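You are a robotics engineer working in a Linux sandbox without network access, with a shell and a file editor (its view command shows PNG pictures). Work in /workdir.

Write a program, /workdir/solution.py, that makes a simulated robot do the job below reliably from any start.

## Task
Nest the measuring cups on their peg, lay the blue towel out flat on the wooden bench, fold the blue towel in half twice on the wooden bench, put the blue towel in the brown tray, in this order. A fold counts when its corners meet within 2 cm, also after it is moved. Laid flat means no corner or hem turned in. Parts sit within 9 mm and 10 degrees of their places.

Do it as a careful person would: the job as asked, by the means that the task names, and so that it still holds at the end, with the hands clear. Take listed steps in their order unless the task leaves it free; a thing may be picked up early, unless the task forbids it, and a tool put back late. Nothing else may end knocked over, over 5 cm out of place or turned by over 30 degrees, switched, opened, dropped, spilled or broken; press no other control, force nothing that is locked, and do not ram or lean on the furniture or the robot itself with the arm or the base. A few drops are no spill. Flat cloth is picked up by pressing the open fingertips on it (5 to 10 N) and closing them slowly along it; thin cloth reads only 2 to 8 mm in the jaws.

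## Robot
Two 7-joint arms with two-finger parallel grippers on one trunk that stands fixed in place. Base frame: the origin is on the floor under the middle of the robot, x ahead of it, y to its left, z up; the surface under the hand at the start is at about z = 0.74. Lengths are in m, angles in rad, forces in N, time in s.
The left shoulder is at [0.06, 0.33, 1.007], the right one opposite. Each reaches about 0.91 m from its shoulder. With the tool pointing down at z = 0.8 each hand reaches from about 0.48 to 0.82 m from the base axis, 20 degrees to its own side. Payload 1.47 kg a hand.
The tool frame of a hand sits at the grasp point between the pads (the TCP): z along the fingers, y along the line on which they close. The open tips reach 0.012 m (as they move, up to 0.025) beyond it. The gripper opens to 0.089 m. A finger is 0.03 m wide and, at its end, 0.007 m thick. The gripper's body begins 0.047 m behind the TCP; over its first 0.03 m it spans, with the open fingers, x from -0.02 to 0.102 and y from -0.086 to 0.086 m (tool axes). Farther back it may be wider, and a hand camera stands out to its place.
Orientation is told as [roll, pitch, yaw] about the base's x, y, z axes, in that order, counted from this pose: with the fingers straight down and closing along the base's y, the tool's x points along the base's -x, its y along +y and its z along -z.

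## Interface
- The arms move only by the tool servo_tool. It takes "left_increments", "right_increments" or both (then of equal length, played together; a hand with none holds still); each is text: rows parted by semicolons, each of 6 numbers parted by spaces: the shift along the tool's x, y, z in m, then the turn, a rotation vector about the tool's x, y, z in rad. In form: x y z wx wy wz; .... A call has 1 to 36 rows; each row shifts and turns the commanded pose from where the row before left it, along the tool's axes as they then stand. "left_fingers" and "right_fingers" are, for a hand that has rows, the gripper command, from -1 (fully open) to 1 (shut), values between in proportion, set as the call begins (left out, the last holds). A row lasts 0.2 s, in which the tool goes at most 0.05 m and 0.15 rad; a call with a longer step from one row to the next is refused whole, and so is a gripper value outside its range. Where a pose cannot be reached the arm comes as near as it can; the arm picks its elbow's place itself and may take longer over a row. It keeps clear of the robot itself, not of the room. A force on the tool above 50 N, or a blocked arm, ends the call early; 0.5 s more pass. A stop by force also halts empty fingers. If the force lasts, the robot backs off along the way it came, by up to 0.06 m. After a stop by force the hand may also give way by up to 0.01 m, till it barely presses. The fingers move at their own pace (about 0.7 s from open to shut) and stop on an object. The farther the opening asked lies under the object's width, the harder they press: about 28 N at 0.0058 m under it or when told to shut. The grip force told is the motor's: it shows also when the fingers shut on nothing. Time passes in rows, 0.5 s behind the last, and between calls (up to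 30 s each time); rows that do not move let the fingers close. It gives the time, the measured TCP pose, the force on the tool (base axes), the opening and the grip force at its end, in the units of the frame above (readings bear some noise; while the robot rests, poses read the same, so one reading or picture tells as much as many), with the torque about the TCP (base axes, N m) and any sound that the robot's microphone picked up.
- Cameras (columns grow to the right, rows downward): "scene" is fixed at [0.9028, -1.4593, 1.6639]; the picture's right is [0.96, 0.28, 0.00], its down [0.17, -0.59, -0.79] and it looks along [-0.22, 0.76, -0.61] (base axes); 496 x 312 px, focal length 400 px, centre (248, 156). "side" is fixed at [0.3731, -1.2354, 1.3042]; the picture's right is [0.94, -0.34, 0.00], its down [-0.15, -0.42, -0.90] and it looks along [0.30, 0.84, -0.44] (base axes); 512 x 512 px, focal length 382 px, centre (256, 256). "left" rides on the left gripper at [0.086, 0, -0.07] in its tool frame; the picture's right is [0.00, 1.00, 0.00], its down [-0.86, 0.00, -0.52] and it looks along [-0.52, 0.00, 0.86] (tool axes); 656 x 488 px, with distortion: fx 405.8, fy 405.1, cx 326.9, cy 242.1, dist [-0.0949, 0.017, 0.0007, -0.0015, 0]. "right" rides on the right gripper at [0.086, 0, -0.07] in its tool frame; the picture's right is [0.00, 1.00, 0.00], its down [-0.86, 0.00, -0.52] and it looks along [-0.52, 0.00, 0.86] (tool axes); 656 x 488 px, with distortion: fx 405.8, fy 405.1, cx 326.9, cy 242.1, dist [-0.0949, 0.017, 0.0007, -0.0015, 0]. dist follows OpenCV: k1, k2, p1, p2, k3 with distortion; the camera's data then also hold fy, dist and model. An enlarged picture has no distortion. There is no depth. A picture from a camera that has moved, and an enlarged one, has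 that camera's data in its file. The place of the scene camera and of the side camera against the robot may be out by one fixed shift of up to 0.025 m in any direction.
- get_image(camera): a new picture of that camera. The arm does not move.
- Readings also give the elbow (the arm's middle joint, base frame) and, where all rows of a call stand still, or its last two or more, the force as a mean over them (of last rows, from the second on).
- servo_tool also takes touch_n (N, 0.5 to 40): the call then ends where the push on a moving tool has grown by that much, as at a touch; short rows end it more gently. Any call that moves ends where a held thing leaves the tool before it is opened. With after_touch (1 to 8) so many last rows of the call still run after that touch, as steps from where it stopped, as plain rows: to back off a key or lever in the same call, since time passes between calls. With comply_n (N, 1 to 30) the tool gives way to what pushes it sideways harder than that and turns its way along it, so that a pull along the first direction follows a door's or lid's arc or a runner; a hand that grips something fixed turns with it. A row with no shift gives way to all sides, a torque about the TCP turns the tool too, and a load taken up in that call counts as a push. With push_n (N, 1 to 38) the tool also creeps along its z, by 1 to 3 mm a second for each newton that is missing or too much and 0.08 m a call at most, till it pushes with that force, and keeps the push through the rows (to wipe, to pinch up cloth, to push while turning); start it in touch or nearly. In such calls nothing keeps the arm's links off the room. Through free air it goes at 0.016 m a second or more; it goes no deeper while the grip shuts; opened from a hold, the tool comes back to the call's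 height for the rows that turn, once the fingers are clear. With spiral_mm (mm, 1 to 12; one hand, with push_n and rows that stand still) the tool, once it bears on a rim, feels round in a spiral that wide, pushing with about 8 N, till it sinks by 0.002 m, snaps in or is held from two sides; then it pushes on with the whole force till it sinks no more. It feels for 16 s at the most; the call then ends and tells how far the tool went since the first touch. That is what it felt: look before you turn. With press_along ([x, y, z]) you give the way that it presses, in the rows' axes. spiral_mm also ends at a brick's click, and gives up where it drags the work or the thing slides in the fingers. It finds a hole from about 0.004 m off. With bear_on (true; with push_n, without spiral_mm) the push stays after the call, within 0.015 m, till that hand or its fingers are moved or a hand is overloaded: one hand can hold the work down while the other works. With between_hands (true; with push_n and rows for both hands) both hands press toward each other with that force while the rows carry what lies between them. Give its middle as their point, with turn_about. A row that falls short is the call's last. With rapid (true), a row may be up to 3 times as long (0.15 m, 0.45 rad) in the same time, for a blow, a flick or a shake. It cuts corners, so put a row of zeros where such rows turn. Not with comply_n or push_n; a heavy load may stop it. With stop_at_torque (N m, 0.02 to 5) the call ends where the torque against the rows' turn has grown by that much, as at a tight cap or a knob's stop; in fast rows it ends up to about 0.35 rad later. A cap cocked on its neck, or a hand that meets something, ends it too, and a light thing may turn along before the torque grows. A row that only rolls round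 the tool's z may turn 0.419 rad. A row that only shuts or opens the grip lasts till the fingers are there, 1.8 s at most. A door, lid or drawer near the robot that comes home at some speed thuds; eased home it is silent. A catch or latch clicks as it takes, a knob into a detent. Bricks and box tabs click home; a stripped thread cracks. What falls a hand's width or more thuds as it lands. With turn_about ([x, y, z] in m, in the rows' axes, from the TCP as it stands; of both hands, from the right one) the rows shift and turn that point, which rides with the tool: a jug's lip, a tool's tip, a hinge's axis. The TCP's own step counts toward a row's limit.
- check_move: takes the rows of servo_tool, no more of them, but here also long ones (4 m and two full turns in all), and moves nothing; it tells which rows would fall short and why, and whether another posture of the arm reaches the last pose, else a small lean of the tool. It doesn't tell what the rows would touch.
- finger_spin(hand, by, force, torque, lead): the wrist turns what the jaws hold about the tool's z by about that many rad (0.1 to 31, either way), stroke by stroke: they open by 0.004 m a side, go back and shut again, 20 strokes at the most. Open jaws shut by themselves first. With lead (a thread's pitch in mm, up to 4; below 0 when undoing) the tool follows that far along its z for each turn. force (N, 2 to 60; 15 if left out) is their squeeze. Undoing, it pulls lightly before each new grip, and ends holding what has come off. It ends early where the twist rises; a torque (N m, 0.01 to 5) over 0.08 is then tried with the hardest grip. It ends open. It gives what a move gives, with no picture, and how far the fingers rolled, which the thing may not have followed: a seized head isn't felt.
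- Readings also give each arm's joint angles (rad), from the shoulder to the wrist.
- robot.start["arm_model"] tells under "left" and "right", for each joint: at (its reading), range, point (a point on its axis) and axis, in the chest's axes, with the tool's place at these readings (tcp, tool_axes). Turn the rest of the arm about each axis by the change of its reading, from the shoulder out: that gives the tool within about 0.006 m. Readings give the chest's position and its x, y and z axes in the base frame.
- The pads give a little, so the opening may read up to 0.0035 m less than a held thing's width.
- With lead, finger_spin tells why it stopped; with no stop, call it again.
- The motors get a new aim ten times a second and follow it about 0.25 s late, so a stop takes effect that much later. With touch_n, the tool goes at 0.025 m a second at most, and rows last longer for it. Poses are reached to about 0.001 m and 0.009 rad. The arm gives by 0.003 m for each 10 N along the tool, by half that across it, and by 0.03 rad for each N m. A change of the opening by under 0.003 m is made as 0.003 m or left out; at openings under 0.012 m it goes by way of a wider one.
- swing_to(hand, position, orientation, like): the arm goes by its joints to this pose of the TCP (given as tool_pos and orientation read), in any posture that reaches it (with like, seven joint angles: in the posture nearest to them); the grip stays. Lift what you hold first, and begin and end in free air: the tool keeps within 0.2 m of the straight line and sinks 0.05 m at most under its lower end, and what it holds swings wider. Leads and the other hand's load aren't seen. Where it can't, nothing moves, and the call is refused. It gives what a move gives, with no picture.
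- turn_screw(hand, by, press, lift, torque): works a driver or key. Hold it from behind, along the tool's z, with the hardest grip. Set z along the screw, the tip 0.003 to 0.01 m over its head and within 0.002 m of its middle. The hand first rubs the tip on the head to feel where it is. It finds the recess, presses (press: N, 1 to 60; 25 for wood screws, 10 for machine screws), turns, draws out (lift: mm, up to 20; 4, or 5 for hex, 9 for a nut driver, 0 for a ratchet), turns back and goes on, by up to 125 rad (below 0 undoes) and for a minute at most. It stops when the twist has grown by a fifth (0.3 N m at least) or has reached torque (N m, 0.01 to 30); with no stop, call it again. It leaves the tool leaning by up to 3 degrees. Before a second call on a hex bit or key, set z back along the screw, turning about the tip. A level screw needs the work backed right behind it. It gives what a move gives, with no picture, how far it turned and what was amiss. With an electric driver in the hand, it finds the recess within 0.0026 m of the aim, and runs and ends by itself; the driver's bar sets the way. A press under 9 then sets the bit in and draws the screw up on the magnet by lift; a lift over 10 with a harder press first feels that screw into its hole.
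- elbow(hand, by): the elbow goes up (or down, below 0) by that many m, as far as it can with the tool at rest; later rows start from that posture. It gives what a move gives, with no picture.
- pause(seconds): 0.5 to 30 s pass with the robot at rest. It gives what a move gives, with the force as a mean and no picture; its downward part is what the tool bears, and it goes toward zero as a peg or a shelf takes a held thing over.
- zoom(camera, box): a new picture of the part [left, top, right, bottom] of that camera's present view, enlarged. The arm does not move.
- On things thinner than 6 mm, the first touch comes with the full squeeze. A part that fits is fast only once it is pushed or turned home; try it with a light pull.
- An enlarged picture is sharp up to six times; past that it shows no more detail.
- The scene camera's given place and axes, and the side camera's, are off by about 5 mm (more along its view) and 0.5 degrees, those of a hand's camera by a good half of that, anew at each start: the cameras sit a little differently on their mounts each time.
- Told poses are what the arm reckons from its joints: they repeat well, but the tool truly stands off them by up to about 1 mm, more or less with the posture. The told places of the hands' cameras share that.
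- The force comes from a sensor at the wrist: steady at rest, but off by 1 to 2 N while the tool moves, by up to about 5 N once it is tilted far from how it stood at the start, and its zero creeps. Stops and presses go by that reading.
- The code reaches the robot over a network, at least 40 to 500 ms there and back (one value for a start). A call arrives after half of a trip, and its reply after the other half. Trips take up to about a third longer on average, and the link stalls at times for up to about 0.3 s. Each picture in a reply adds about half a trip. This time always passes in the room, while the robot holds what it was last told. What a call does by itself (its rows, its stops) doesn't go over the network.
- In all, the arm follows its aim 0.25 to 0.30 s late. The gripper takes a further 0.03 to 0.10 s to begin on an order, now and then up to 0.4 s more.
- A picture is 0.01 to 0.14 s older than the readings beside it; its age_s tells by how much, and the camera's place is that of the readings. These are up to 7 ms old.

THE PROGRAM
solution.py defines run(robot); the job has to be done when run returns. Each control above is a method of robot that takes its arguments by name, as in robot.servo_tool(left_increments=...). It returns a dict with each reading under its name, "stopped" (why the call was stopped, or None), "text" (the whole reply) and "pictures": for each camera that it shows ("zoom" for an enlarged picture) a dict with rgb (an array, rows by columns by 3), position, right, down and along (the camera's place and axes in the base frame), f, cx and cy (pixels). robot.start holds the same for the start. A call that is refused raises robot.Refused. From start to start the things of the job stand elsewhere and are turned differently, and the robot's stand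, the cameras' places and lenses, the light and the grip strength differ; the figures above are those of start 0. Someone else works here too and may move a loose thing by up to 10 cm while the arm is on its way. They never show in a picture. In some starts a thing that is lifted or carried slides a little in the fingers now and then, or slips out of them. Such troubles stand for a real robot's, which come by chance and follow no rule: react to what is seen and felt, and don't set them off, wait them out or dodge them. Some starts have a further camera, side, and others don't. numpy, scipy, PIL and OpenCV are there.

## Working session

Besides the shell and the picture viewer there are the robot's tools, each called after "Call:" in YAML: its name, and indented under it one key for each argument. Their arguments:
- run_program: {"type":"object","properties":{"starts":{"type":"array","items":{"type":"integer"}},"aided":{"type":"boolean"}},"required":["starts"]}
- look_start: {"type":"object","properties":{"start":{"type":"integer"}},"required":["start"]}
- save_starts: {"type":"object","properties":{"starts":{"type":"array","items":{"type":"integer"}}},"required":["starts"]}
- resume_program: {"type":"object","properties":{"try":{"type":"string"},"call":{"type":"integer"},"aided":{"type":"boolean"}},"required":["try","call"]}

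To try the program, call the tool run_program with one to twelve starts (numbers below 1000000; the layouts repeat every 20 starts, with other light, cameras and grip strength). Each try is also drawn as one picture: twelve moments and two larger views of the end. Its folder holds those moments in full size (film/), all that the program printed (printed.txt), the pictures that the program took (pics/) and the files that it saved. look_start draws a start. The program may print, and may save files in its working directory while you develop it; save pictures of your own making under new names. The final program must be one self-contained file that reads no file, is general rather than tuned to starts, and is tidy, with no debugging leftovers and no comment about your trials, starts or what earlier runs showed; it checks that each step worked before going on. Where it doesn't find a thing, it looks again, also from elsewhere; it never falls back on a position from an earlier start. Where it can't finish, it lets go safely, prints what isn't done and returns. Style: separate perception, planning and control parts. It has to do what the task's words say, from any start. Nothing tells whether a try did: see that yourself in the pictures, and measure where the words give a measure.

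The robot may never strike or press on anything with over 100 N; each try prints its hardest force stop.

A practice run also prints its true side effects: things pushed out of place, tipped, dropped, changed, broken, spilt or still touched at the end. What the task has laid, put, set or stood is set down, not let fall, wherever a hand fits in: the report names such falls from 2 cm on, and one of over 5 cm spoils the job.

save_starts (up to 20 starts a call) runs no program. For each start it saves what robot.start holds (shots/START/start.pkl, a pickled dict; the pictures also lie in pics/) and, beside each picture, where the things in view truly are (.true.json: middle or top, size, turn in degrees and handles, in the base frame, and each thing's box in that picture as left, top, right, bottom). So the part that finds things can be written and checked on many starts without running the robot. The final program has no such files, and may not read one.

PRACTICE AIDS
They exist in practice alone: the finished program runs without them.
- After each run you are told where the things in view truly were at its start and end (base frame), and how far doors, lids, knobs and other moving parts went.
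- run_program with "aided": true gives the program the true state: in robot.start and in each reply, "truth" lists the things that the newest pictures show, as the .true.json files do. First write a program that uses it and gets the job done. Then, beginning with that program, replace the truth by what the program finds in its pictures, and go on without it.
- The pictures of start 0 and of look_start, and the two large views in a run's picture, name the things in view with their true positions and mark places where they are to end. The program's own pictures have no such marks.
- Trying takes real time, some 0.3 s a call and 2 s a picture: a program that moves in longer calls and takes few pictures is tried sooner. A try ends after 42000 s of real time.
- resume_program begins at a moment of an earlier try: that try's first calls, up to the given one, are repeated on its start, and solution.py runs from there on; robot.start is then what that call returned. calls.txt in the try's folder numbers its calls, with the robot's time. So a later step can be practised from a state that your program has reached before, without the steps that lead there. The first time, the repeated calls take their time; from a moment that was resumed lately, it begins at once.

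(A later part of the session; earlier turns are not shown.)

```bash
cd /workdir && cat src/50_control.py src/70_toweljob.py src/90_run.py
```

```text
# ----------------------------------------------------------------------------
# Control: arms and cameras
# ----------------------------------------------------------------------------
class Arms:
    """Moves the hands along paths given in the base frame.

    Rows count from the commanded pose, which is not told; aim is its estimate from the rows sent and the poses read.
    """

    ROW_SHIFT, ROW_TURN, ROWS = 0.048, 0.145, 36

    def __init__(self, robot):
        self.robot = robot
        self.state = robot.start
        self.model = {hand: Kinematics(robot.start, hand) for hand in HANDS}
        self.aim = {hand: self.pose(hand) for hand in HANDS}

    def pose(self, hand):
        axes = Rotation.from_euler("xyz", self.state[hand + "_orientation"]).as_matrix() @ FINGERS_DOWN
        return Pose(self.state[hand + "_tool_pos"], axes)

    def place(self, hand):
        return np.array(self.state[hand + "_tool_pos"])

    def joints(self, hand):
        return np.array(self.state[hand + "_joint angles"])

    def force(self, hand):
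        return np.array(self.state[hand + "_contact_force"])

    def opening(self, hand):
        return self.state[hand + "_opening"]

    def is_at(self, hand, pose):
        return self.pose(hand).distance_to(pose) < 0.006 and self.pose(hand).angle_to(pose) < 0.035

    def _servo(self, rows, openings, options):
        arguments = dict(options)
        for hand, hand_rows in rows.items():
            arguments[hand + "_increments"] = "; ".join(" ".join(f"{v:.6f}" for v in row) for row in hand_rows)
            if hand in openings:
                arguments[hand + "_fingers"] = float(np.clip(1 - 2 * openings[hand] / FULL_OPENING, -1, 1))
        self.state = self.robot.servo_tool(**arguments)
        for hand, hand_rows in rows.items():
            for row in hand_rows:
                self.aim[hand] = self.aim[hand] * Pose(row[:3], turn(row[3:]))
            diverted = self.state["stopped"] or "push_n" in options or hand + " hand out of reach" in self.state["text"]
            on_course = not diverted and self.is_at(hand, self.aim[hand])
            self.aim[hand] = self.aim[hand].toward(self.pose(hand), 0.6 if on_course else 1.0)
        return not self.state["stopped"]

    def follow(self, paths, speed=0.24, openings=None, **options):
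        """Runs the hands together through their lists of poses; False if the robot stopped early."""
        poses = {hand: self.aim[hand] for hand in paths}
        rows = {hand: [] for hand in paths}
        row_shift, row_turn = min(0.2 * speed, self.ROW_SHIFT), min(0.03 + speed, self.ROW_TURN)
        for goals in zip(*paths.values()):
            legs = {hand: (goal.place - poses[hand].place, turn_vector(poses[hand].axes.T @ goal.axes))
                    for hand, goal in zip(paths, goals)}
            count = max(max(np.linalg.norm(shift) / row_shift, np.linalg.norm(twist) / row_turn)
                        for shift, twist in legs.values())
            count = max(1, int(np.ceil(count - 1e-6)))
            for (hand, (shift, twist)), goal in zip(legs.items(), goals):
                for k in range(count):
                    axes = poses[hand].axes @ turn(twist * k / count)
                    rows[hand].append(np.r_[axes.T @ shift, twist] / count)
                poses[hand] = goal
        total = len(next(iter(rows.values())))
        return all(self._servo({hand: r[first:first + self.ROWS] for hand, r in rows.items()}, openings or {}, options)
                   for first in range(0, total, self.ROWS))

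    def move(self, hand, pose, opening=None, **options):
        """A straight move of one hand."""
        return self.follow({hand: [pose]}, openings=None if opening is None else {hand: opening}, **options)

    def shift(self, shifts, **options):
        """Shifts each hand by its vector, keeping its axes."""
        return self.follow({hand: [self.aim[hand].moved(by)] for hand, by in shifts.items()}, **options)

    def grip(self, openings, rows=1, **options):
        """Sets the fingers while the hands stand still."""
        return self._servo({hand: [np.zeros(6)] * rows for hand in openings}, openings, options)

    def pause(self, seconds):
        self.state = self.robot.pause(seconds=seconds)

    def travel(self, goals, openings=None, speed=0.24):
        """Takes the hands through free air to their poses; True if all arrive."""
        paths = {hand: self.model[hand].route(self.joints(hand), self.aim[hand], goal) for hand, goal in goals.items()}
        self.follow(paths, speed=speed, openings=openings)
        return all(self.is_at(hand, goal) for hand, goal in goals.items())

    def untwist(self, hand):
        """Lifts an empty hand well clear and lets the arm swing back into its natural posture."""
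        model = self.model[hand]
        azimuth = SIDE[hand] * max(SIDE[hand] * model.azimuth(self.place(hand)), 0.0)
        pose = Pose(at_height(model.shoulder[:2] + 0.45 * direction(azimuth), 1.05), tool_axes(azimuth + np.pi))
        self.shift({hand: max(0.97 - self.place(hand)[2], 0.0) * UP})
        try:
            self.state = self.robot.swing_to(hand=hand, position=pose.place.tolist(), like=model.posture(pose).tolist(),
                                             orientation=[0.0, 0.0, float(wrap(azimuth + np.pi))])
        except self.robot.Refused:
            return
        self.aim[hand] = self.pose(hand)

    def reach(self, goals, openings=None):
        """Takes empty hands through free air to their poses, untwisting an arm where that is needed."""
        for again in (False, True):
            for hand, goal in goals.items():
                if not self.is_at(hand, goal) and (again or self.model[hand].is_twisted(self.joints(hand))):
                    self.untwist(hand)
            steps = plan_turns(self.model, {hand: self.joints(hand) for hand in HANDS}, self.aim, goals)
            if all(self.travel(step, openings) for step in steps):
                return True
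        return False


class Eyes:
    """Takes pictures with the hands' cameras and keeps what is known about each camera."""

    def __init__(self, arms):
        self.arms, self.mounts, self.wood = arms, {}, {}
        self.tool_in_camera = {hand: told_pose(arms.state["pictures"][hand]).inverse() * arms.pose(hand) for hand in HANDS}

    def shoot(self, hand):
        """A raw picture, with the hand's pose and the parts of the robot that may show in it."""
        picture = self.arms.robot.get_image(camera=hand)["pictures"][hand]
        tool, other = told_pose(picture) * self.tool_in_camera[hand], OTHER[hand]
        hiding = [tool.apply(part) for part in finger_parts(self.arms.opening(hand))]
        hiding += [self.arms.pose(other).apply(part) for part in hand_parts(self.arms.opening(other))]
        balls = self.arms.model[other].balls(self.arms.joints(other))
        hiding += [ball + ARM_RADIUS * BALL for ball in balls]
        ahead = [part for part in hiding if ((part - picture["position"]) @ picture["along"]).min() > 0.01]
        return picture, tool, ahead

    def calibrate(self, hand, shots):
        """Finds a camera's mount and colour cast from shots with open fingers; gives their views."""
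        self.mounts[hand] = Mount([shot[0] for shot in shots], [shot[1] for shot in shots])
        self.wood[hand] = np.median([View(picture, hiding=hiding).wood for picture, _, hiding in shots], 0)
        return [self.view(hand, shot) for shot in shots]

    def view(self, hand, shot):
        view = View(shot[0], self.mounts[hand].pose, self.wood[hand], shot[2])
        view.tool = shot[1]
        return view

    def look(self, hand):
        return self.view(hand, self.shoot(hand))


# ----------------------------------------------------------------------------
# Control: handling cloth
# ----------------------------------------------------------------------------
class ClothHands:
    """Looks at the towel, pinches it and carries it; held tells which hand has which pinch."""

    def __init__(self, arms, eyes, scene):
        self.arms, self.eyes, self.scene, self.models = arms, eyes, scene, arms.model
        self.held = {}

    def free(self):
        return [hand for hand in ("right", "left") if hand not in self.held]

    def tips(self, hand):
        return self.arms.pose(hand).apply(SHUT_TIPS)

    def span(self):
        return float(np.linalg.norm(self.tips("left") - self.tips("right")))

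    def lift_clear(self, hands):
        lifts = {hand: 0.9 - self.arms.place(hand)[2] for hand in hands if self.arms.place(hand)[2] < 0.89}
        if lifts:
            self.arms.shift({hand: lift * UP for hand, lift in lifts.items()})

    def view(self, target, distance):
        """A view from over a point of the bench, by a hand that is free."""
        free = self.free()
        self.lift_clear(free)
        goals = {hand: rest_pose(hand) for hand in free}
        goals[free[0]] = overhead(self.models[free[0]], target, distance)
        self.arms.reach(goals, {hand: FULL_OPENING for hand in free})
        view = self.eyes.look(free[0])
        view.hide(self.scene.parts)
        return view

    def look(self, target, distance=0.58):
        """A map of the towel about a point; with empty hands, from a second place too if a part is out of sight."""
        views = [self.view(target, distance)]
        towel = TowelMap(views, self.scene)
        if not self.held and towel.found and len(towel.hidden()) > 60:
            towel = TowelMap(views + [self.view((towel.hidden().mean(0) + towel.middle) / 2, 0.58)], self.scene)
        record(self, towel)  # DBG
        return towel

    def has(self, hand):
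        return hand in self.held and self.arms.opening(hand) > 0.0007

    def holds(self):
        return all(self.has(hand) for hand in self.held)

    def hover(self, pinches):
        """Brings the open fingertips low over the cloth; False if the hands do not get there."""
        goals = {**{hand: rest_pose(hand) for hand in self.free()},
                 **{pinch.hand: pinch.pose.moved(0.11 * UP) for pinch in pinches}}
        return self.arms.reach(goals, {pinch.hand: pinch.opening for pinch in pinches})

    def set_on(self, pinches, push):
        self.arms.follow({pinch.hand: [pinch.pose.moved(0.04 * UP), pinch.pose.moved(0.007 * UP)] for pinch in pinches}, speed=0.12)
        self.arms.grip({pinch.hand: pinch.opening for pinch in pinches}, rows=4, push_n=push)
        self.held.update({pinch.hand: pinch for pinch in pinches})

    def gather(self, pinches):
        """Presses the open fingertips on the cloth and shuts them along it."""
        self.set_on(pinches, 8)
        if STYLE['two']:  # DBG
            self.arms.grip({pinch.hand: 0.015 for pinch in pinches}, rows=2, push_n=8)
        self.arms.grip({pinch.hand: 0.0 for pinch in pinches}, rows=3, push_n=3 if STYLE['two'] else 8)

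    def pinch(self, pinches):
        """Pinches the cloth with one hand or two; True if every hand has some."""
        if not self.hover(pinches):
            log('  not reached')  # DBG
            return False
        self.gather(pinches)
        self.arms.shift({pinch.hand: 0.012 * UP for pinch in pinches}, speed=0.1)
        log('  PINCH', {pinch.hand: self.arms.opening(pinch.hand) for pinch in pinches}, [self.arms.state[pinch.hand + '_gripper_force'] for pinch in pinches])  # DBG
        return self.holds()

    def lower(self, height, shift=(0.0, 0.0), **options):
        """Brings the hands that hold down to this height over the bench."""
        return self.arms.shift({hand: at_height(shift, min(BENCH_Z + height - self.tips(hand)[2], 0.0)) for hand in self.held}, **options)

    def let_go(self, opening=0.035):
        """Opens the hands that hold and lifts them; what they hold up is set down first."""
        if self.held:
            if max(self.tips(hand)[2] for hand in self.held) > BENCH_Z + 0.06:
                self.lower(0.11)
                self.lower(0.02, touch_n=4)
            self.arms.grip({hand: opening for hand in self.held})
            self.lift_clear(self.held)
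        self.held = {}

    def run_through(self, stations, **options):
        """Carries the cloth through these poses, on past a stop where it slips from a hand; True if they get there."""
        def distance(station):
            return max(self.arms.pose(hand).distance_to(pose) for hand, pose in station.items())

        for _ in range(3):
            self.arms.follow({hand: [station[hand] for station in stations] for hand in stations[0]}, **options)
            if "left the tool" not in (self.arms.state["stopped"] or ""):
                break
            stations = stations[stations.index(min(stations, key=distance)) + 1:] or stations[-1:]
        return distance(stations[-1]) < 0.04

    def stretch(self, longest):
        """Draws the towel taut between the hands; gives the span."""
        apart = unit(self.tips("left") - self.tips("right"))
        self.arms.shift({hand: SIDE[hand] * apart * (longest - self.span()) / 2 for hand in HANDS}, speed=0.025, touch_n=3)
        log('  SPAN', round(self.span(), 3), 'of', round(longest, 3), self.arms.force('left'), self.arms.force('right'))  # DBG
        self.arms.robot.towel()  # DBG
        return self.span()


# ----------------------------------------------------------------------------
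# Control: laying the towel flat
# ----------------------------------------------------------------------------
class Spreading:
    """Lifts the towel by two spots of an edge and lays it down the lane; each go shows more, the last a whole hem."""

    def __init__(self, hands):
        self.hands, self.arms, self.scene, self.models = hands, hands.arms, hands.scene, hands.models
        self.missed = []  # the spots at which pinches have got nothing since the towel was last laid
        self.hems = []  # the hems that are still to be smoothed: True for the far one

    def step(self, towel):
        """One go at the towel."""
        if self.hems and (Quad(towel).has_far_hem() if self.hems[0] else Quad(towel).is_open()):
            return self.smooth(towel, self.hems.pop(0))
        self.hems = []
        t = time.time()  # DBG
        plan = len(self.missed) < 6 and plan_spread(self.models, self.scene, towel, self.missed)
        tell_plan(self, towel, plan, time.time() - t)  # DBG
        if plan:
            self.spread(*plan)
        else:
            self.trail(towel)
        self.hands.let_go()

    def take(self, pinches):
        """Pinches the cloth and notes where that fails."""
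        taken = self.hands.pinch(pinches)
        self.missed = [] if taken else self.missed + [pinch.hold.spot for pinch in pinches if not self.hands.has(pinch.hand)]
        return taken

    def trail(self, towel):
        """Hangs the towel from one hand and draws it out in the lane."""
        holds = [ClothHold(point + (FLAP + PINCH / 2) * way, normal(way), way) for point, way in towel.tips]
        holds += [ClothHold(towel.middle, normal(way), way) for way in np.eye(2)]
        holds.sort(key=lambda hold: sum(np.linalg.norm(hold.spot - spot) < 0.025 for spot in self.missed))
        pinch = next((pinch for hold in holds for hand in (HANDS if hold.spot[1] > -0.05 else HANDS[::-1])
                      for pinch in pinches(self.models[hand], hand, self.scene, hold)), None)
        log('ACTION trail', pinch and truth_of(self.hands, pinch.hold.spot))  # DBG
        if pinch and self.take([pinch]):
            way = [{pinch.hand: holding_pose(self.models[pinch.hand], *point, (0.0, -SIDE[pinch.hand]))}
                   for point in plan_trail(self.scene)]
            self.arms.shift({pinch.hand: 0.2 * UP})
            self.arms.travel(way[0])
            self.arms.pause(1.0)
            self.hands.run_through(way[1:], speed=0.2)

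    def spread(self, pair, lift):
        """Hangs the towel from two pinches and lays it down."""
        hands, inset = self.hands, FLAP + PINCH / 2
        if not (self.take(pair) and hands.run_through(lift)):
            return
        span = hands.stretch(TOWEL_WIDTH - 2 * STYLE['side'] * is_hem(pair)) - 0.002 if hands.holds() else hands.span()
        bed = plan_bed(self.scene, pair, span)
        body, depth = trails_away(pair) * bed.axes[0], bed.size[0]
        if is_hem(pair) and trails_away(pair) > 0 and hands.holds():
            way = plan_laying(self.models, pair, span, bed, bed.middle + 0.21 * body, self.scene.over_gap, -0.5 * body)
            self.hems = [True, False] * hands.run_through(way, speed=0.2)
            self.arms.robot.towel()  # DBG
        elif hands.run_through(plan_laying(self.models, pair, span, bed, bed.middle + (depth / 2 + 0.03) * body,
                                           bed.middle - (depth / 2 - inset) * body), speed=0.2):
            hands.lower(0.004, (FLAP + 0.006) * body, speed=0.06)
            self.arms.grip({hand: 0.0 for hand in HANDS}, rows=2, push_n=6)
            self.arms.shift({hand: at_height(-(FLAP + 0.012) * body, 0.0) for hand in HANDS}, speed=0.06, push_n=6)

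    def smooth(self, towel, far):
        """Strokes both corners of a hem flat and draws them into place under the fingertips."""
        arms, shut = self.arms, {hand: 0.0 for hand in HANDS}
        moves = plan_smoothing(self.models, self.scene, towel, far)
        log('ACTION smooth', 'far' if far else 'near', [np.round(m[2][:2] * 1000) for m in moves.values()])  # DBG
        if arms.reach({hand: pose.moved(0.09 * UP - 0.035 * out) for hand, (pose, out, _) in moves.items()}, shut):
            arms.follow({hand: [pose.moved(0.03 * UP - 0.035 * out), pose.moved(0.007 * UP - 0.035 * out), pose.moved(0.007 * UP)]
                         for hand, (pose, out, _) in moves.items()}, speed=0.1)
            arms.grip(shut, rows=5, push_n=5)
            arms.shift({hand: shift for hand, (_, _, shift) in moves.items()}, speed=0.05, push_n=5)
        self.hands.lift_clear(HANDS)


# ----------------------------------------------------------------------------
# Control: folding the towel and putting it away
# ----------------------------------------------------------------------------
class Folding:
    """Folds the towel by lifting it along its middle and laying it down doubled; then draws it into the tray."""

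    def __init__(self, hands):
        self.hands, self.arms, self.scene, self.models = hands, hands.arms, hands.scene, hands.models

    @staticmethod
    def pair(ends, insets, sides):
        """Pinches at both ends of a line, the left hand's first."""
        line = unit(ends[1] - ends[0])
        return [Pinch(hand, ClothHold(end + SIDE[hand] * inset * line, SIDE[hand] * line, normal(line)), side)
                for hand, end, inset, side in zip(HANDS, ends, insets, sides)]

    def first(self, quad):
        log('ACTION fold1')  # DBG
        pair = self.pair(quad.middles[[0, 2]], (0.02, 0.02), (1, 1))
        if self.hands.pinch(pair):
            self.lay(pair, TOWEL_LENGTH / 2, 0.055)
        self.hands.let_go()
        return self.scene.in_lane(0.055 + TOWEL_LENGTH / 4)

    def second(self, quad):
        """The fold is lifted first, which raises a ridge in both layers for the pinch at the open side."""
        hands, arms = self.hands, self.arms
        log('ACTION fold2', STYLE)  # DBG
        closed, opened = pair = self.pair(quad.middles[[3, 1]], (0.02, 0.035), (-1, 1))
        if hands.hover(pair):
            arms.follow({pinch.hand: [pinch.pose.moved(0.04 * UP)] for pinch in pair}, speed=0.12)
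            hands.gather([closed])
            rise = STYLE['tent']
            arms.shift({closed.hand: at_height(closed.hold.along * rise ** 2 / 0.36, rise)}, speed=0.1)
            shot(hands, 'tent', ['right'])  # DBG
            hands.gather([opened])
            log('  PINCH', {h: arms.opening(h) for h in HANDS}, [arms.state[h + '_gripper_force'] for h in HANDS]); shot(hands, 'both', ['right'])  # DBG
            if hands.holds():
                self.lay(pair, TOWEL_WIDTH / 2, 0.14)
        hands.let_go()
        return self.scene.in_lane(0.14 + TOWEL_WIDTH / 4)

    def lay(self, pair, length, tail):
        """Lifts the pinched towel and lays it down doubled, so long, with its ends so far from the bench's edge."""
        hands, way = self.hands, self.scene.bed.axes[0]
        drop, span = length - PINCH / 2, hands.span() - 0.003
        middle, across = (pair[0].hold.spot + pair[1].hold.spot) / 2, heading(pair[1].hold.along)
        stations = plan_doubling(self.models, self.scene, pair, span, drop, tail + drop)
        lift = [station(self.models, pair, middle, height, span, across) for height in (0.09, drop + 0.04)]
        halfway = station(self.models, pair, (middle + self.scene.over_gap) / 2, drop + 0.04, span, (across + np.pi / 2) / 2, -0.2 * way)
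        if hands.run_through(lift + [halfway] + stations[:1], speed=0.12):
            self.arms.pause(1.0)
            peek(hands, 'hang')  # DBG
            hands.run_through(stations[1:2], speed=0.1); peek(hands, 'dip')  # DBG
            hands.run_through(stations[2:], speed=0.1)
            peek(hands, 'laid')  # DBG
            self.arms.grip({hand: 0.04 for hand in HANDS})
            self.arms.shift({hand: at_height(0.035 * way, 0.01) for hand in HANDS}, speed=0.08)
        hands.let_go(0.04)

    def put_away(self, quad):
        """Scoops up the middle of the last fold and draws the towel after it."""
        hands, arms, tray = self.hands, self.arms, self.scene.tray
        edge = unit(quad.corners[0] - quad.corners[3])
        way = -normal(edge)
        spot = quad.middles[3] - 0.0075 * way
        pinch = Pinch("right", ClothHold(spot, edge, -way), 1, 0.045, -STYLE['scoop'] * way, 0.0)
        log('ACTION carry', spot, way)  # DBG
        if hands.hover([pinch]):
            hands.set_on([pinch], 5)
            for opening in (0.03, 0.016, 0.0):
                shift = pinch.pose.axes[:, 1] * np.sign(-pinch.pose.axes[:2, 1] @ way) * (arms.opening("right") - opening) / 2
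                arms.follow({"right": [arms.aim["right"].moved(shift * [1, 1, 0])] * (1 if opening else 3)}, openings={"right": opening}, push_n=5)
            arms.shift({"right": 0.02 * UP}, speed=0.1)
            log('  PINCH', arms.opening('right'))  # DBG
            shot(hands, 'scooped', ['right'])  # DBG
            if arms.opening("right") > 0.0015:
                path = plan_drag(hands.tips("right")[:2], way, tray)
                hands.run_through([{"right": pinch.carried(self.models["right"], xy, height, angle + np.pi / 2, -0.3 * direction(angle))}
                                   for xy, height, angle in path], speed=0.08)
                peek(hands, 'dragged')  # DBG
                arms.grip({"right": 0.03})
                arms.shift({"right": at_height(-0.012 * tray.axes[1], 0.015)}, speed=0.08)
        hands.let_go(0.03)
        return tray.middle


class TowelJob:
    """Looks at the towel and takes the next step; where a step has gone wrong it begins anew with laying it flat."""

    def __init__(self, hands):
        self.hands, self.scene = hands, hands.scene
        self.spreading, self.folding = Spreading(hands), Folding(hands)

    def find(self, target, distance):
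        """A map of the towel, which is sought about this point first; None if it is nowhere on the bench."""
        for place in [target, self.scene.bed.middle, self.scene.tray.middle, (0.7, self.scene.lane), (0.35, self.scene.lane)]:
            towel = self.hands.look(np.asarray(place), distance)
            if towel.found:
                return towel
            distance = 0.58
        return None


# ----------------------------------------------------------------------------
# The job
# ----------------------------------------------------------------------------
def survey(arms, eyes):
    """Each hand looks over its half of the bench from three sides, which also calibrates its camera."""
    shots = {hand: [eyes.shoot(hand)] for hand in HANDS}
    for around, lean in ((-1.6, 0.0), (0.0, 0.37), (1.6, 0.0)):
        arms.travel({hand: plan_view(arms.model[hand], np.array([0.53, 0.32 * SIDE[hand], BENCH_Z + 0.03]), 0.5,
                                     around * SIDE[hand], lean) for hand in HANDS})
        for hand in HANDS:
            shots[hand].append(eyes.shoot(hand))
    return {hand: eyes.calibrate(hand, shots[hand])[1:] for hand in HANDS}
```

Call:
run_program:
  starts: [0,1,2,5,6,7,11,12,14,16,17,19]
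  aided: true

```text
start 0: the program ran to its end; ended at 713 s after 356 calls; force stops 0; side effects: none; picture: runs/035_start0/film.png
truly, at the start (base frame, m): teal measuring cup middle [0.438, 0.175, 0.784], turned -91.0 degrees; yellow measuring cup middle [0.403, 0.354, 0.772], turned -114.0 degrees; pink measuring cup middle [0.585, 0.193, 0.772], turned 179.0 degrees; orange measuring cup middle [0.678, 0.066, 0.756], turned 1.0 degrees; white measuring cup middle [0.668, 0.331, 0.772], turned 101.0 degrees; blue towel middle [0.412, -0.174, 0.765], its own corners [[0.491, -0.258, 0.741], [0.449, -0.118, 0.76], [0.411, -0.122, 0.815], [0.359, -0.29, 0.742]], 22% lying open; wooden bench top [0.665, -0.16, 0.74], turned -90.0 degrees; linen tray top [0.472, -0.551, 0.746], turned -80.0 degrees; cup board middle [0.535, 0.232, 0.746], turned -91.0 degrees
truly, at the end (base frame, m): teal measuring cup middle [0.418, 0.177, 0.784], turned -92.0 degrees; yellow measuring cup middle [0.413, 0.177, 0.777], turned -92.0 degrees; pink measuring cup middle [0.409, 0.176, 0.782], turned -92.0 degrees; orange measuring cup middle [0.406, 0.178, 0.787], turned -93.0 degrees; white measuring cup middle [0.739, 0.193, 0.76], turned 74.0 degrees; blue towel middle [0.456, -0.147, 0.748], its own corners [[0.654, -0.185, 0.77], [0.378, -0.296, 0.742], [0.421, -0.067, 0.741], [0.558, 0.02, 0.76]], 59% lying open; wooden bench top [0.665, -0.16, 0.74], turned -90.0 degrees; linen tray top [0.472, -0.551, 0.746], turned -80.0 degrees; brown tray middle [0.472, -0.551, 0.757], turned -80.0 degrees; cup board middle [0.535, 0.232, 0.746], turned -91.0 degrees

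start 1: the program ran to its end; ended at 711 s after 331 calls; force stops 0; side effects: none; picture: runs/035_start1/film.png
truly, at the start (base frame, m): teal measuring cup middle [0.376, 0.245, 0.784], turned -93.0 degrees; yellow measuring cup middle [0.342, 0.414, 0.774], turned -36.0 degrees; pink measuring cup middle [0.528, 0.246, 0.772], turned -163.0 degrees; orange measuring cup middle [0.742, 0.291, 0.76], turned 142.0 degrees; white measuring cup middle [0.556, 0.413, 0.772], turned -145.0 degrees; blue towel middle [0.448, -0.02, 0.759], its own corners [[0.518, -0.128, 0.741], [0.47, 0.037, 0.741], [0.515, 0.026, 0.761], [0.332, -0.106, 0.742]], 29% lying open; wooden bench top [0.665, -0.06, 0.74], turned -90.0 degrees; linen tray top [0.459, -0.418, 0.746], turned -103.0 degrees; cup board middle [0.476, 0.299, 0.746], turned -93.0 degrees
truly, at the end (base frame, m): teal measuring cup middle [0.376, 0.245, 0.784], turned -92.0 degrees; yellow measuring cup middle [0.371, 0.244, 0.777], turned -92.0 degrees; pink measuring cup middle [0.368, 0.243, 0.782], turned -93.0 degrees; orange measuring cup middle [0.365, 0.243, 0.787], turned -93.0 degrees; white measuring cup middle [0.362, 0.243, 0.792], turned -93.0 degrees; blue towel middle [0.573, -0.031, 0.749], its own corners [[0.533, -0.183, 0.741], [0.434, 0.027, 0.753], [0.432, 0.05, 0.749], [0.519, -0.161, 0.741]], 29% lying open; wooden bench top [0.665, -0.06, 0.74], turned -90.0 degrees; linen tray top [0.459, -0.418, 0.746], turned -103.0 degrees; brown tray middle [0.459, -0.418, 0.757], turned -103.0 degrees; cup board middle [0.476, 0.299, 0.746], turned -93.0 degrees

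start 2: the program ran to its end; ended at 699 s after 345 calls; force stops 0; side effects: none; picture: runs/035_start2/film.png
truly, at the start (base frame, m): teal measuring cup middle [0.344, 0.186, 0.784], turned -90.0 degrees; yellow measuring cup middle [0.354, 0.348, 0.772], turned 158.0 degrees; pink measuring cup middle [0.491, 0.205, 0.772], turned 180.0 degrees; orange measuring cup middle [0.602, 0.197, 0.772], turned 23.0 degrees; white measuring cup middle [0.57, 0.346, 0.772], turned 124.0 degrees; blue towel middle [0.403, -0.055, 0.761], its own corners [[0.498, -0.135, 0.741], [0.423, 0.003, 0.752], [0.448, -0.01, 0.762], [0.335, -0.171, 0.742]], 27% lying open; wooden bench top [0.615, -0.11, 0.74], turned -90.0 degrees; linen tray top [0.424, -0.418, 0.746], turned -94.0 degrees; cup board middle [0.441, 0.244, 0.746], turned -90.0 degrees; brown tray middle [0.424, -0.418, 0.757], turned -94.0 degrees
truly, at the end (base frame, m): teal measuring cup middle [0.342, 0.185, 0.784], turned -90.0 degrees; yellow measuring cup middle [0.337, 0.186, 0.777], turned -90.0 degrees; pink measuring cup middle [0.334, 0.184, 0.782], turned -90.0 degrees; orange measuring cup middle [0.331, 0.184, 0.787], turned -90.0 degrees; white measuring cup middle [0.328, 0.184, 0.792], turned -90.0 degrees; blue towel middle [0.601, -0.045, 0.755], its own corners [[0.67, -0.203, 0.741], [0.48, 0.043, 0.741], [0.485, 0.095, 0.743], [0.643, -0.171, 0.741]], 25% lying open; wooden bench top [0.615, -0.11, 0.74], turned -90.0 degrees; linen tray top [0.424, -0.418, 0.746], turned -94.0 degrees; cup board middle [0.441, 0.244, 0.746], turned -90.0 degrees; brown tray middle [0.424, -0.418, 0.757], turned -94.0 degrees

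start 5: the program ran to its end; ended at 743 s after 365 calls; force stops 0; side effects: none; picture: runs/035_start5/film.png
truly, at the start (base frame, m): teal measuring cup middle [0.367, 0.225, 0.784], turned -28.0 degrees; yellow measuring cup middle [0.42, 0.469, 0.772], turned 180.0 degrees; pink measuring cup middle [0.514, 0.297, 0.772], turned 175.0 degrees; orange measuring cup middle [0.704, 0.246, 0.757], turned 71.0 degrees; white measuring cup middle [0.582, 0.455, 0.772], turned 111.0 degrees; blue towel middle [0.445, -0.039, 0.761], its own corners [[0.532, -0.132, 0.741], [0.459, 0.016, 0.741], [0.516, 0.082, 0.755], [0.341, -0.14, 0.741]], 29% lying open; wooden bench top [0.615, -0.06, 0.74], turned -90.0 degrees; linen tray top [0.395, -0.432, 0.746], turned -91.0 degrees; cup board middle [0.468, 0.34, 0.746], turned -95.0 degrees
truly, at the end (base frame, m): teal measuring cup middle [0.367, 0.228, 0.784], turned -29.0 degrees; yellow measuring cup middle [0.364, 0.225, 0.777], turned -30.0 degrees; pink measuring cup middle [0.363, 0.221, 0.782], turned -29.0 degrees; orange measuring cup middle [0.36, 0.218, 0.787], turned -28.0 degrees; white measuring cup middle [0.36, 0.216, 0.792], turned -29.0 degrees; blue towel middle [0.389, -0.421, 0.75], its own corners [[0.285, -0.342, 0.754], [0.3, -0.347, 0.751], [0.278, -0.356, 0.747], [0.303, -0.355, 0.747]], 26% lying open; wooden bench top [0.615, -0.06, 0.74], turned -90.0 degrees; linen tray top [0.395, -0.432, 0.746], turned -91.0 degrees; brown tray middle [0.395, -0.432, 0.757], turned -91.0 degrees

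start 6: the program ran to its end; ended at 688 s after 308 calls; force stops 0; side effects: none; picture: runs/035_start6/film.png
truly, at the start (base frame, m): teal measuring cup middle [0.335, 0.226, 0.784], turned -100.0 degrees; yellow measuring cup middle [0.357, 0.465, 0.764], turned 147.0 degrees; pink measuring cup middle [0.498, 0.286, 0.772], turned -178.0 degrees; orange measuring cup middle [0.682, 0.187, 0.757], turned 66.0 degrees; white measuring cup middle [0.595, 0.387, 0.772], turned -168.0 degrees; blue towel middle [0.435, -0.12, 0.762], its own corners [[0.552, -0.184, 0.741], [0.424, -0.073, 0.741], [0.46, -0.072, 0.774], [0.405, -0.251, 0.742]], 26% lying open; wooden bench top [0.615, -0.06, 0.74], turned -90.0 degrees; linen tray top [0.428, -0.435, 0.746], turned -88.0 degrees; cup board middle [0.447, 0.323, 0.746], turned -88.0 degrees
truly, at the end (base frame, m): teal measuring cup middle [0.335, 0.226, 0.784], turned -100.0 degrees; yellow measuring cup middle [0.332, 0.226, 0.777], turned -101.0 degrees; pink measuring cup middle [0.327, 0.227, 0.782], turned -100.0 degrees; orange measuring cup middle [0.324, 0.228, 0.787], turned -100.0 degrees; white measuring cup middle [0.322, 0.228, 0.792], turned -101.0 degrees; blue towel middle [0.355, -0.05, 0.73], its own corners [[0.571, 0.121, 0.741], [0.202, 0.112, 0.649], [0.205, -0.217, 0.645], [0.549, -0.185, 0.741]], 80% lying open; wooden bench top [0.615, -0.06, 0.74], turned -90.0 degrees; linen tray top [0.428, -0.435, 0.746], turned -88.0 degrees; brown tray middle [0.428, -0.435, 0.757], turned -88.0 degrees; cup board middle [0.447, 0.323, 0.746], turned -88.0 degrees

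start 7: the program ran to its end; ended at 705 s after 340 calls; force stops 0; side effects: none; picture: runs/035_start7/film.png
truly, at the start (base frame, m): teal measuring cup middle [0.349, 0.186, 0.784], turned -88.0 degrees; yellow measuring cup middle [0.309, 0.345, 0.772], turned 79.0 degrees; pink measuring cup middle [0.495, 0.211, 0.772], turned -178.0 degrees; orange measuring cup middle [0.645, 0.115, 0.765], turned -14.0 degrees; white measuring cup middle [0.565, 0.345, 0.772], turned 81.0 degrees; blue towel middle [0.412, -0.042, 0.763], its own corners [[0.502, -0.13, 0.741], [0.436, 0.02, 0.756], [0.459, 0.0, 0.789], [0.355, -0.161, 0.741]], 24% lying open; wooden bench top [0.615, -0.11, 0.74], turned -90.0 degrees; linen tray top [0.434, -0.468, 0.746], turned -91.0 degrees; cup board middle [0.443, 0.248, 0.746], turned -88.0 degrees
truly, at the end (base frame, m): teal measuring cup middle [0.349, 0.186, 0.784], turned -88.0 degrees; yellow measuring cup middle [0.344, 0.186, 0.777], turned -88.0 degrees; pink measuring cup middle [0.341, 0.186, 0.782], turned -88.0 degrees; orange measuring cup middle [0.338, 0.186, 0.787], turned -87.0 degrees; white measuring cup middle [0.335, 0.185, 0.792], turned -88.0 degrees; blue towel middle [0.526, -0.079, 0.743], its own corners [[0.293, -0.222, 0.741], [0.711, -0.236, 0.75], [0.714, 0.076, 0.743], [0.345, 0.077, 0.741]], 88% lying open; wooden bench top [0.615, -0.11, 0.74], turned -90.0 degrees; linen tray top [0.434, -0.468, 0.746], turned -91.0 degrees; cup board middle [0.443, 0.248, 0.746], turned -88.0 degrees; brown tray middle [0.434, -0.468, 0.757], turned -91.0 degrees

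start 11: the program ran to its end; ended at 885 s after 340 calls; force stops 0; side effects: none; picture: runs/035_start11/film.png
truly, at the start (base frame, m): teal measuring cup middle [0.38, 0.239, 0.784], turned -95.0 degrees; yellow measuring cup middle [0.357, 0.411, 0.772], turned 110.0 degrees; pink measuring cup middle [0.547, 0.182, 0.772], turned -36.0 degrees; orange measuring cup middle [0.685, 0.122, 0.756], turned 25.0 degrees; white measuring cup middle [0.564, 0.385, 0.772], turned 65.0 degrees; blue towel middle [0.438, -0.072, 0.76], its own corners [[0.534, -0.13, 0.765], [0.435, -0.024, 0.744], [0.473, -0.025, 0.756], [0.366, -0.194, 0.741]], 27% lying open; wooden bench top [0.665, -0.06, 0.74], turned -90.0 degrees; linen tray top [0.474, -0.368, 0.746], turned -69.0 degrees; cup board middle [0.482, 0.288, 0.746], turned -95.0 degrees
truly, at the end (base frame, m): teal measuring cup middle [0.387, 0.241, 0.784], turned -93.0 degrees; yellow measuring cup middle [0.383, 0.241, 0.777], turned -94.0 degrees; pink measuring cup middle [0.378, 0.242, 0.782], turned -93.0 degrees; orange measuring cup middle [0.376, 0.243, 0.787], turned -93.0 degrees; white measuring cup middle [0.373, 0.243, 0.792], turned -93.0 degrees; blue towel middle [0.586, -0.058, 0.748], its own corners [[0.488, -0.198, 0.741], [0.532, -0.181, 0.747], [0.517, -0.057, 0.744], [0.533, -0.051, 0.747]], 29% lying open; wooden bench top [0.665, -0.06, 0.74], turned -90.0 degrees; linen tray top [0.474, -0.368, 0.746], turned -69.0 degrees; brown tray middle [0.474, -0.368, 0.757], turned -69.0 degrees; cup board middle [0.487, 0.293, 0.746], turned -93.0 degrees

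start 12: the program ran to its end; ended at 703 s after 317 calls; force stops 0; side effects: none; picture: runs/035_start12/film.png
truly, at the start (base frame, m): teal measuring cup middle [0.353, 0.239, 0.784], turned -90.0 degrees; yellow measuring cup middle [0.31, 0.407, 0.772], turned -144.0 degrees; pink measuring cup middle [0.5, 0.259, 0.772], turned 180.0 degrees; orange measuring cup middle [0.694, 0.174, 0.76], turned 103.0 degrees; white measuring cup middle [0.497, 0.416, 0.772], turned -168.0 degrees; blue towel middle [0.445, -0.128, 0.759], its own corners [[0.539, -0.214, 0.741], [0.456, -0.071, 0.741], [0.518, -0.058, 0.756], [0.326, -0.212, 0.741]], 30% lying open; wooden bench top [0.615, -0.11, 0.74], turned -90.0 degrees; linen tray top [0.419, -0.491, 0.746], turned -83.0 degrees; cup board middle [0.45, 0.297, 0.746], turned -90.0 degrees
truly, at the end (base frame, m): teal measuring cup middle [0.35, 0.245, 0.784], turned -91.0 degrees; yellow measuring cup middle [0.345, 0.245, 0.777], turned -91.0 degrees; pink measuring cup middle [0.342, 0.245, 0.782], turned -91.0 degrees; orange measuring cup middle [0.339, 0.245, 0.787], turned -91.0 degrees; white measuring cup middle [0.336, 0.246, 0.792], turned -91.0 degrees; blue towel middle [0.538, -0.095, 0.752], its own corners [[0.783, -0.109, 0.741], [0.509, -0.162, 0.741], [0.308, -0.161, 0.751], [0.625, -0.071, 0.741]], 35% lying open; wooden bench top [0.615, -0.11, 0.74], turned -90.0 degrees; linen tray top [0.419, -0.491, 0.746], turned -83.0 degrees; cup board middle [0.448, 0.301, 0.746], turned -91.0 degrees

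start 14: the program ran to its end; ended at 851 s after 349 calls; force stops 0; side effects: none; picture: runs/035_start14/film.png
truly, at the start (base frame, m): teal measuring cup middle [0.343, 0.305, 0.784], turned -72.0 degrees; yellow measuring cup middle [0.362, 0.467, 0.772], turned -85.0 degrees; pink measuring cup middle [0.521, 0.374, 0.772], turned -175.0 degrees; orange measuring cup middle [0.712, 0.319, 0.757], turned 94.0 degrees; white measuring cup middle [0.614, 0.516, 0.772], turned 83.0 degrees; blue towel middle [0.398, -0.031, 0.759], its own corners [[0.521, -0.051, 0.741], [0.394, 0.033, 0.758], [0.424, 0.053, 0.765], [0.324, -0.177, 0.741]], 32% lying open; wooden bench top [0.615, 0.04, 0.74], turned -90.0 degrees; linen tray top [0.425, -0.349, 0.746], turned -65.0 degrees; cup board middle [0.468, 0.408, 0.746], turned -85.0 degrees
truly, at the end (base frame, m): teal measuring cup middle [0.343, 0.305, 0.784], turned -71.0 degrees; yellow measuring cup middle [0.34, 0.303, 0.777], turned -72.0 degrees; pink measuring cup middle [0.336, 0.301, 0.782], turned -73.0 degrees; orange measuring cup middle [0.333, 0.299, 0.787], turned -74.0 degrees; white measuring cup middle [0.331, 0.299, 0.792], turned -74.0 degrees; blue towel middle [0.472, 0.073, 0.754], its own corners [[0.624, -0.021, 0.741], [0.582, 0.063, 0.741], [0.453, 0.008, 0.757], [0.317, -0.033, 0.741]], 35% lying open; wooden bench top [0.615, 0.04, 0.74], turned -90.0 degrees; linen tray top [0.425, -0.349, 0.746], turned -65.0 degrees; cup board middle [0.468, 0.408, 0.746], turned -85.0 degrees; brown tray middle [0.425, -0.349, 0.757], turned -65.0 degrees

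start 16: the program ran to its end; ended at 665 s after 316 calls; force stops 0; side effects: none; picture: runs/035_start16/film.png
truly, at the start (base frame, m): teal measuring cup middle [0.387, 0.201, 0.784], turned -85.0 degrees; yellow measuring cup middle [0.345, 0.385, 0.769], turned 96.0 degrees; pink measuring cup middle [0.532, 0.234, 0.772], turned -175.0 degrees; orange measuring cup middle [0.681, 0.248, 0.76], turned -126.0 degrees; white measuring cup middle [0.527, 0.399, 0.772], turned 124.0 degrees; blue towel middle [0.455, -0.13, 0.76], its own corners [[0.576, -0.191, 0.741], [0.46, -0.075, 0.747], [0.5, -0.073, 0.761], [0.346, -0.253, 0.741]], 31% lying open; wooden bench top [0.615, -0.11, 0.74], turned -90.0 degrees; linen tray top [0.414, -0.437, 0.746], turned -101.0 degrees; cup board middle [0.478, 0.268, 0.746], turned -85.0 degrees; brown tray middle [0.414, -0.437, 0.757], turned -101.0 degrees
truly, at the end (base frame, m): teal measuring cup middle [0.387, 0.201, 0.784], turned -85.0 degrees; yellow measuring cup middle [0.382, 0.2, 0.777], turned -85.0 degrees; pink measuring cup middle [0.379, 0.198, 0.782], turned -85.0 degrees; orange measuring cup middle [0.376, 0.198, 0.787], turned -86.0 degrees; white measuring cup middle [0.373, 0.198, 0.792], turned -85.0 degrees; blue towel middle [0.475, -0.072, 0.741], its own corners [[0.248, -0.241, 0.741], [0.689, -0.219, 0.741], [0.704, 0.094, 0.741], [0.248, 0.091, 0.748]], 100% lying open; wooden bench top [0.615, -0.11, 0.74], turned -90.0 degrees; linen tray top [0.414, -0.437, 0.746], turned -101.0 degrees; cup board middle [0.478, 0.268, 0.746], turned -85.0 degrees; brown tray middle [0.414, -0.437, 0.757], turned -101.0 degrees

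start 17: the program ran to its end; ended at 711 s after 321 calls; force stops 0; side effects: none; picture: runs/035_start17/film.png
truly, at the start (base frame, m): teal measuring cup middle [0.36, 0.23, 0.784], turned -88.0 degrees; yellow measuring cup middle [0.313, 0.419, 0.772], turned 177.0 degrees; pink measuring cup middle [0.506, 0.255, 0.772], turned -178.0 degrees; orange measuring cup middle [0.678, 0.184, 0.759], turned 119.0 degrees; white measuring cup middle [0.534, 0.395, 0.772], turned 119.0 degrees; blue towel middle [0.43, -0.077, 0.76], its own corners [[0.519, -0.158, 0.741], [0.462, -0.01, 0.754], [0.48, -0.031, 0.764], [0.326, -0.169, 0.741]], 28% lying open; wooden bench top [0.615, -0.11, 0.74], turned -90.0 degrees; linen tray top [0.429, -0.434, 0.746], turned -106.0 degrees; cup board middle [0.454, 0.292, 0.746], turned -88.0 degrees; brown tray middle [0.429, -0.434, 0.757], turned -106.0 degrees
truly, at the end (base frame, m): teal measuring cup middle [0.36, 0.23, 0.784], turned -88.0 degrees; yellow measuring cup middle [0.356, 0.231, 0.777], turned -87.0 degrees; pink measuring cup middle [0.352, 0.231, 0.782], turned -87.0 degrees; orange measuring cup middle [0.349, 0.23, 0.787], turned -87.0 degrees; white measuring cup middle [0.346, 0.23, 0.792], turned -87.0 degrees; blue towel middle [0.537, -0.181, 0.755], its own corners [[0.738, -0.11, 0.746], [0.583, -0.265, 0.755], [0.345, -0.261, 0.741], [0.678, -0.111, 0.743]], 35% lying open; wooden bench top [0.615, -0.11, 0.74], turned -90.0 degrees; linen tray top [0.429, -0.434, 0.746], turned -106.0 degrees; cup board middle [0.454, 0.292, 0.746], turned -88.0 degrees; brown tray middle [0.429, -0.434, 0.757], turned -106.0 degrees

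start 19: the program ran to its end; ended at 679 s after 337 calls; force stops 0; side effects: none; picture: runs/035_start19/film.png
truly, at the start (base frame, m): teal measuring cup middle [0.388, 0.235, 0.784], turned -119.0 degrees; yellow measuring cup middle [0.391, 0.443, 0.762], turned 175.0 degrees; pink measuring cup middle [0.543, 0.263, 0.772], turned -176.0 degrees; orange measuring cup middle [0.665, 0.171, 0.772], turned -21.0 degrees; white measuring cup middle [0.566, 0.443, 0.772], turned 170.0 degrees; blue towel middle [0.486, -0.116, 0.762], its own corners [[0.607, -0.145, 0.747], [0.479, -0.038, 0.747], [0.506, -0.052, 0.77], [0.472, -0.264, 0.741]], 26% lying open; wooden bench top [0.665, -0.06, 0.74], turned -90.0 degrees; linen tray top [0.468, -0.441, 0.746], turned -108.0 degrees; cup board middle [0.49, 0.297, 0.746], turned -86.0 degrees; brown tray middle [0.468, -0.441, 0.757], turned -108.0 degrees
truly, at the end (base frame, m): teal measuring cup middle [0.388, 0.235, 0.784], turned -119.0 degrees; yellow measuring cup middle [0.385, 0.238, 0.777], turned -119.0 degrees; pink measuring cup middle [0.382, 0.241, 0.782], turned -119.0 degrees; orange measuring cup middle [0.379, 0.242, 0.787], turned -119.0 degrees; white measuring cup middle [0.377, 0.243, 0.792], turned -118.0 degrees; blue towel middle [0.586, -0.079, 0.743], its own corners [[0.771, 0.079, 0.741], [0.363, 0.059, 0.749], [0.398, -0.269, 0.746], [0.756, -0.207, 0.741]], 85% lying open; wooden bench top [0.665, -0.06, 0.74], turned -90.0 degrees; linen tray top [0.468, -0.441, 0.746], turned -108.0 degrees; cup board middle [0.49, 0.297, 0.746], turned -86.0 degrees; brown tray middle [0.468, -0.441, 0.757], turned -108.0 degrees
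```

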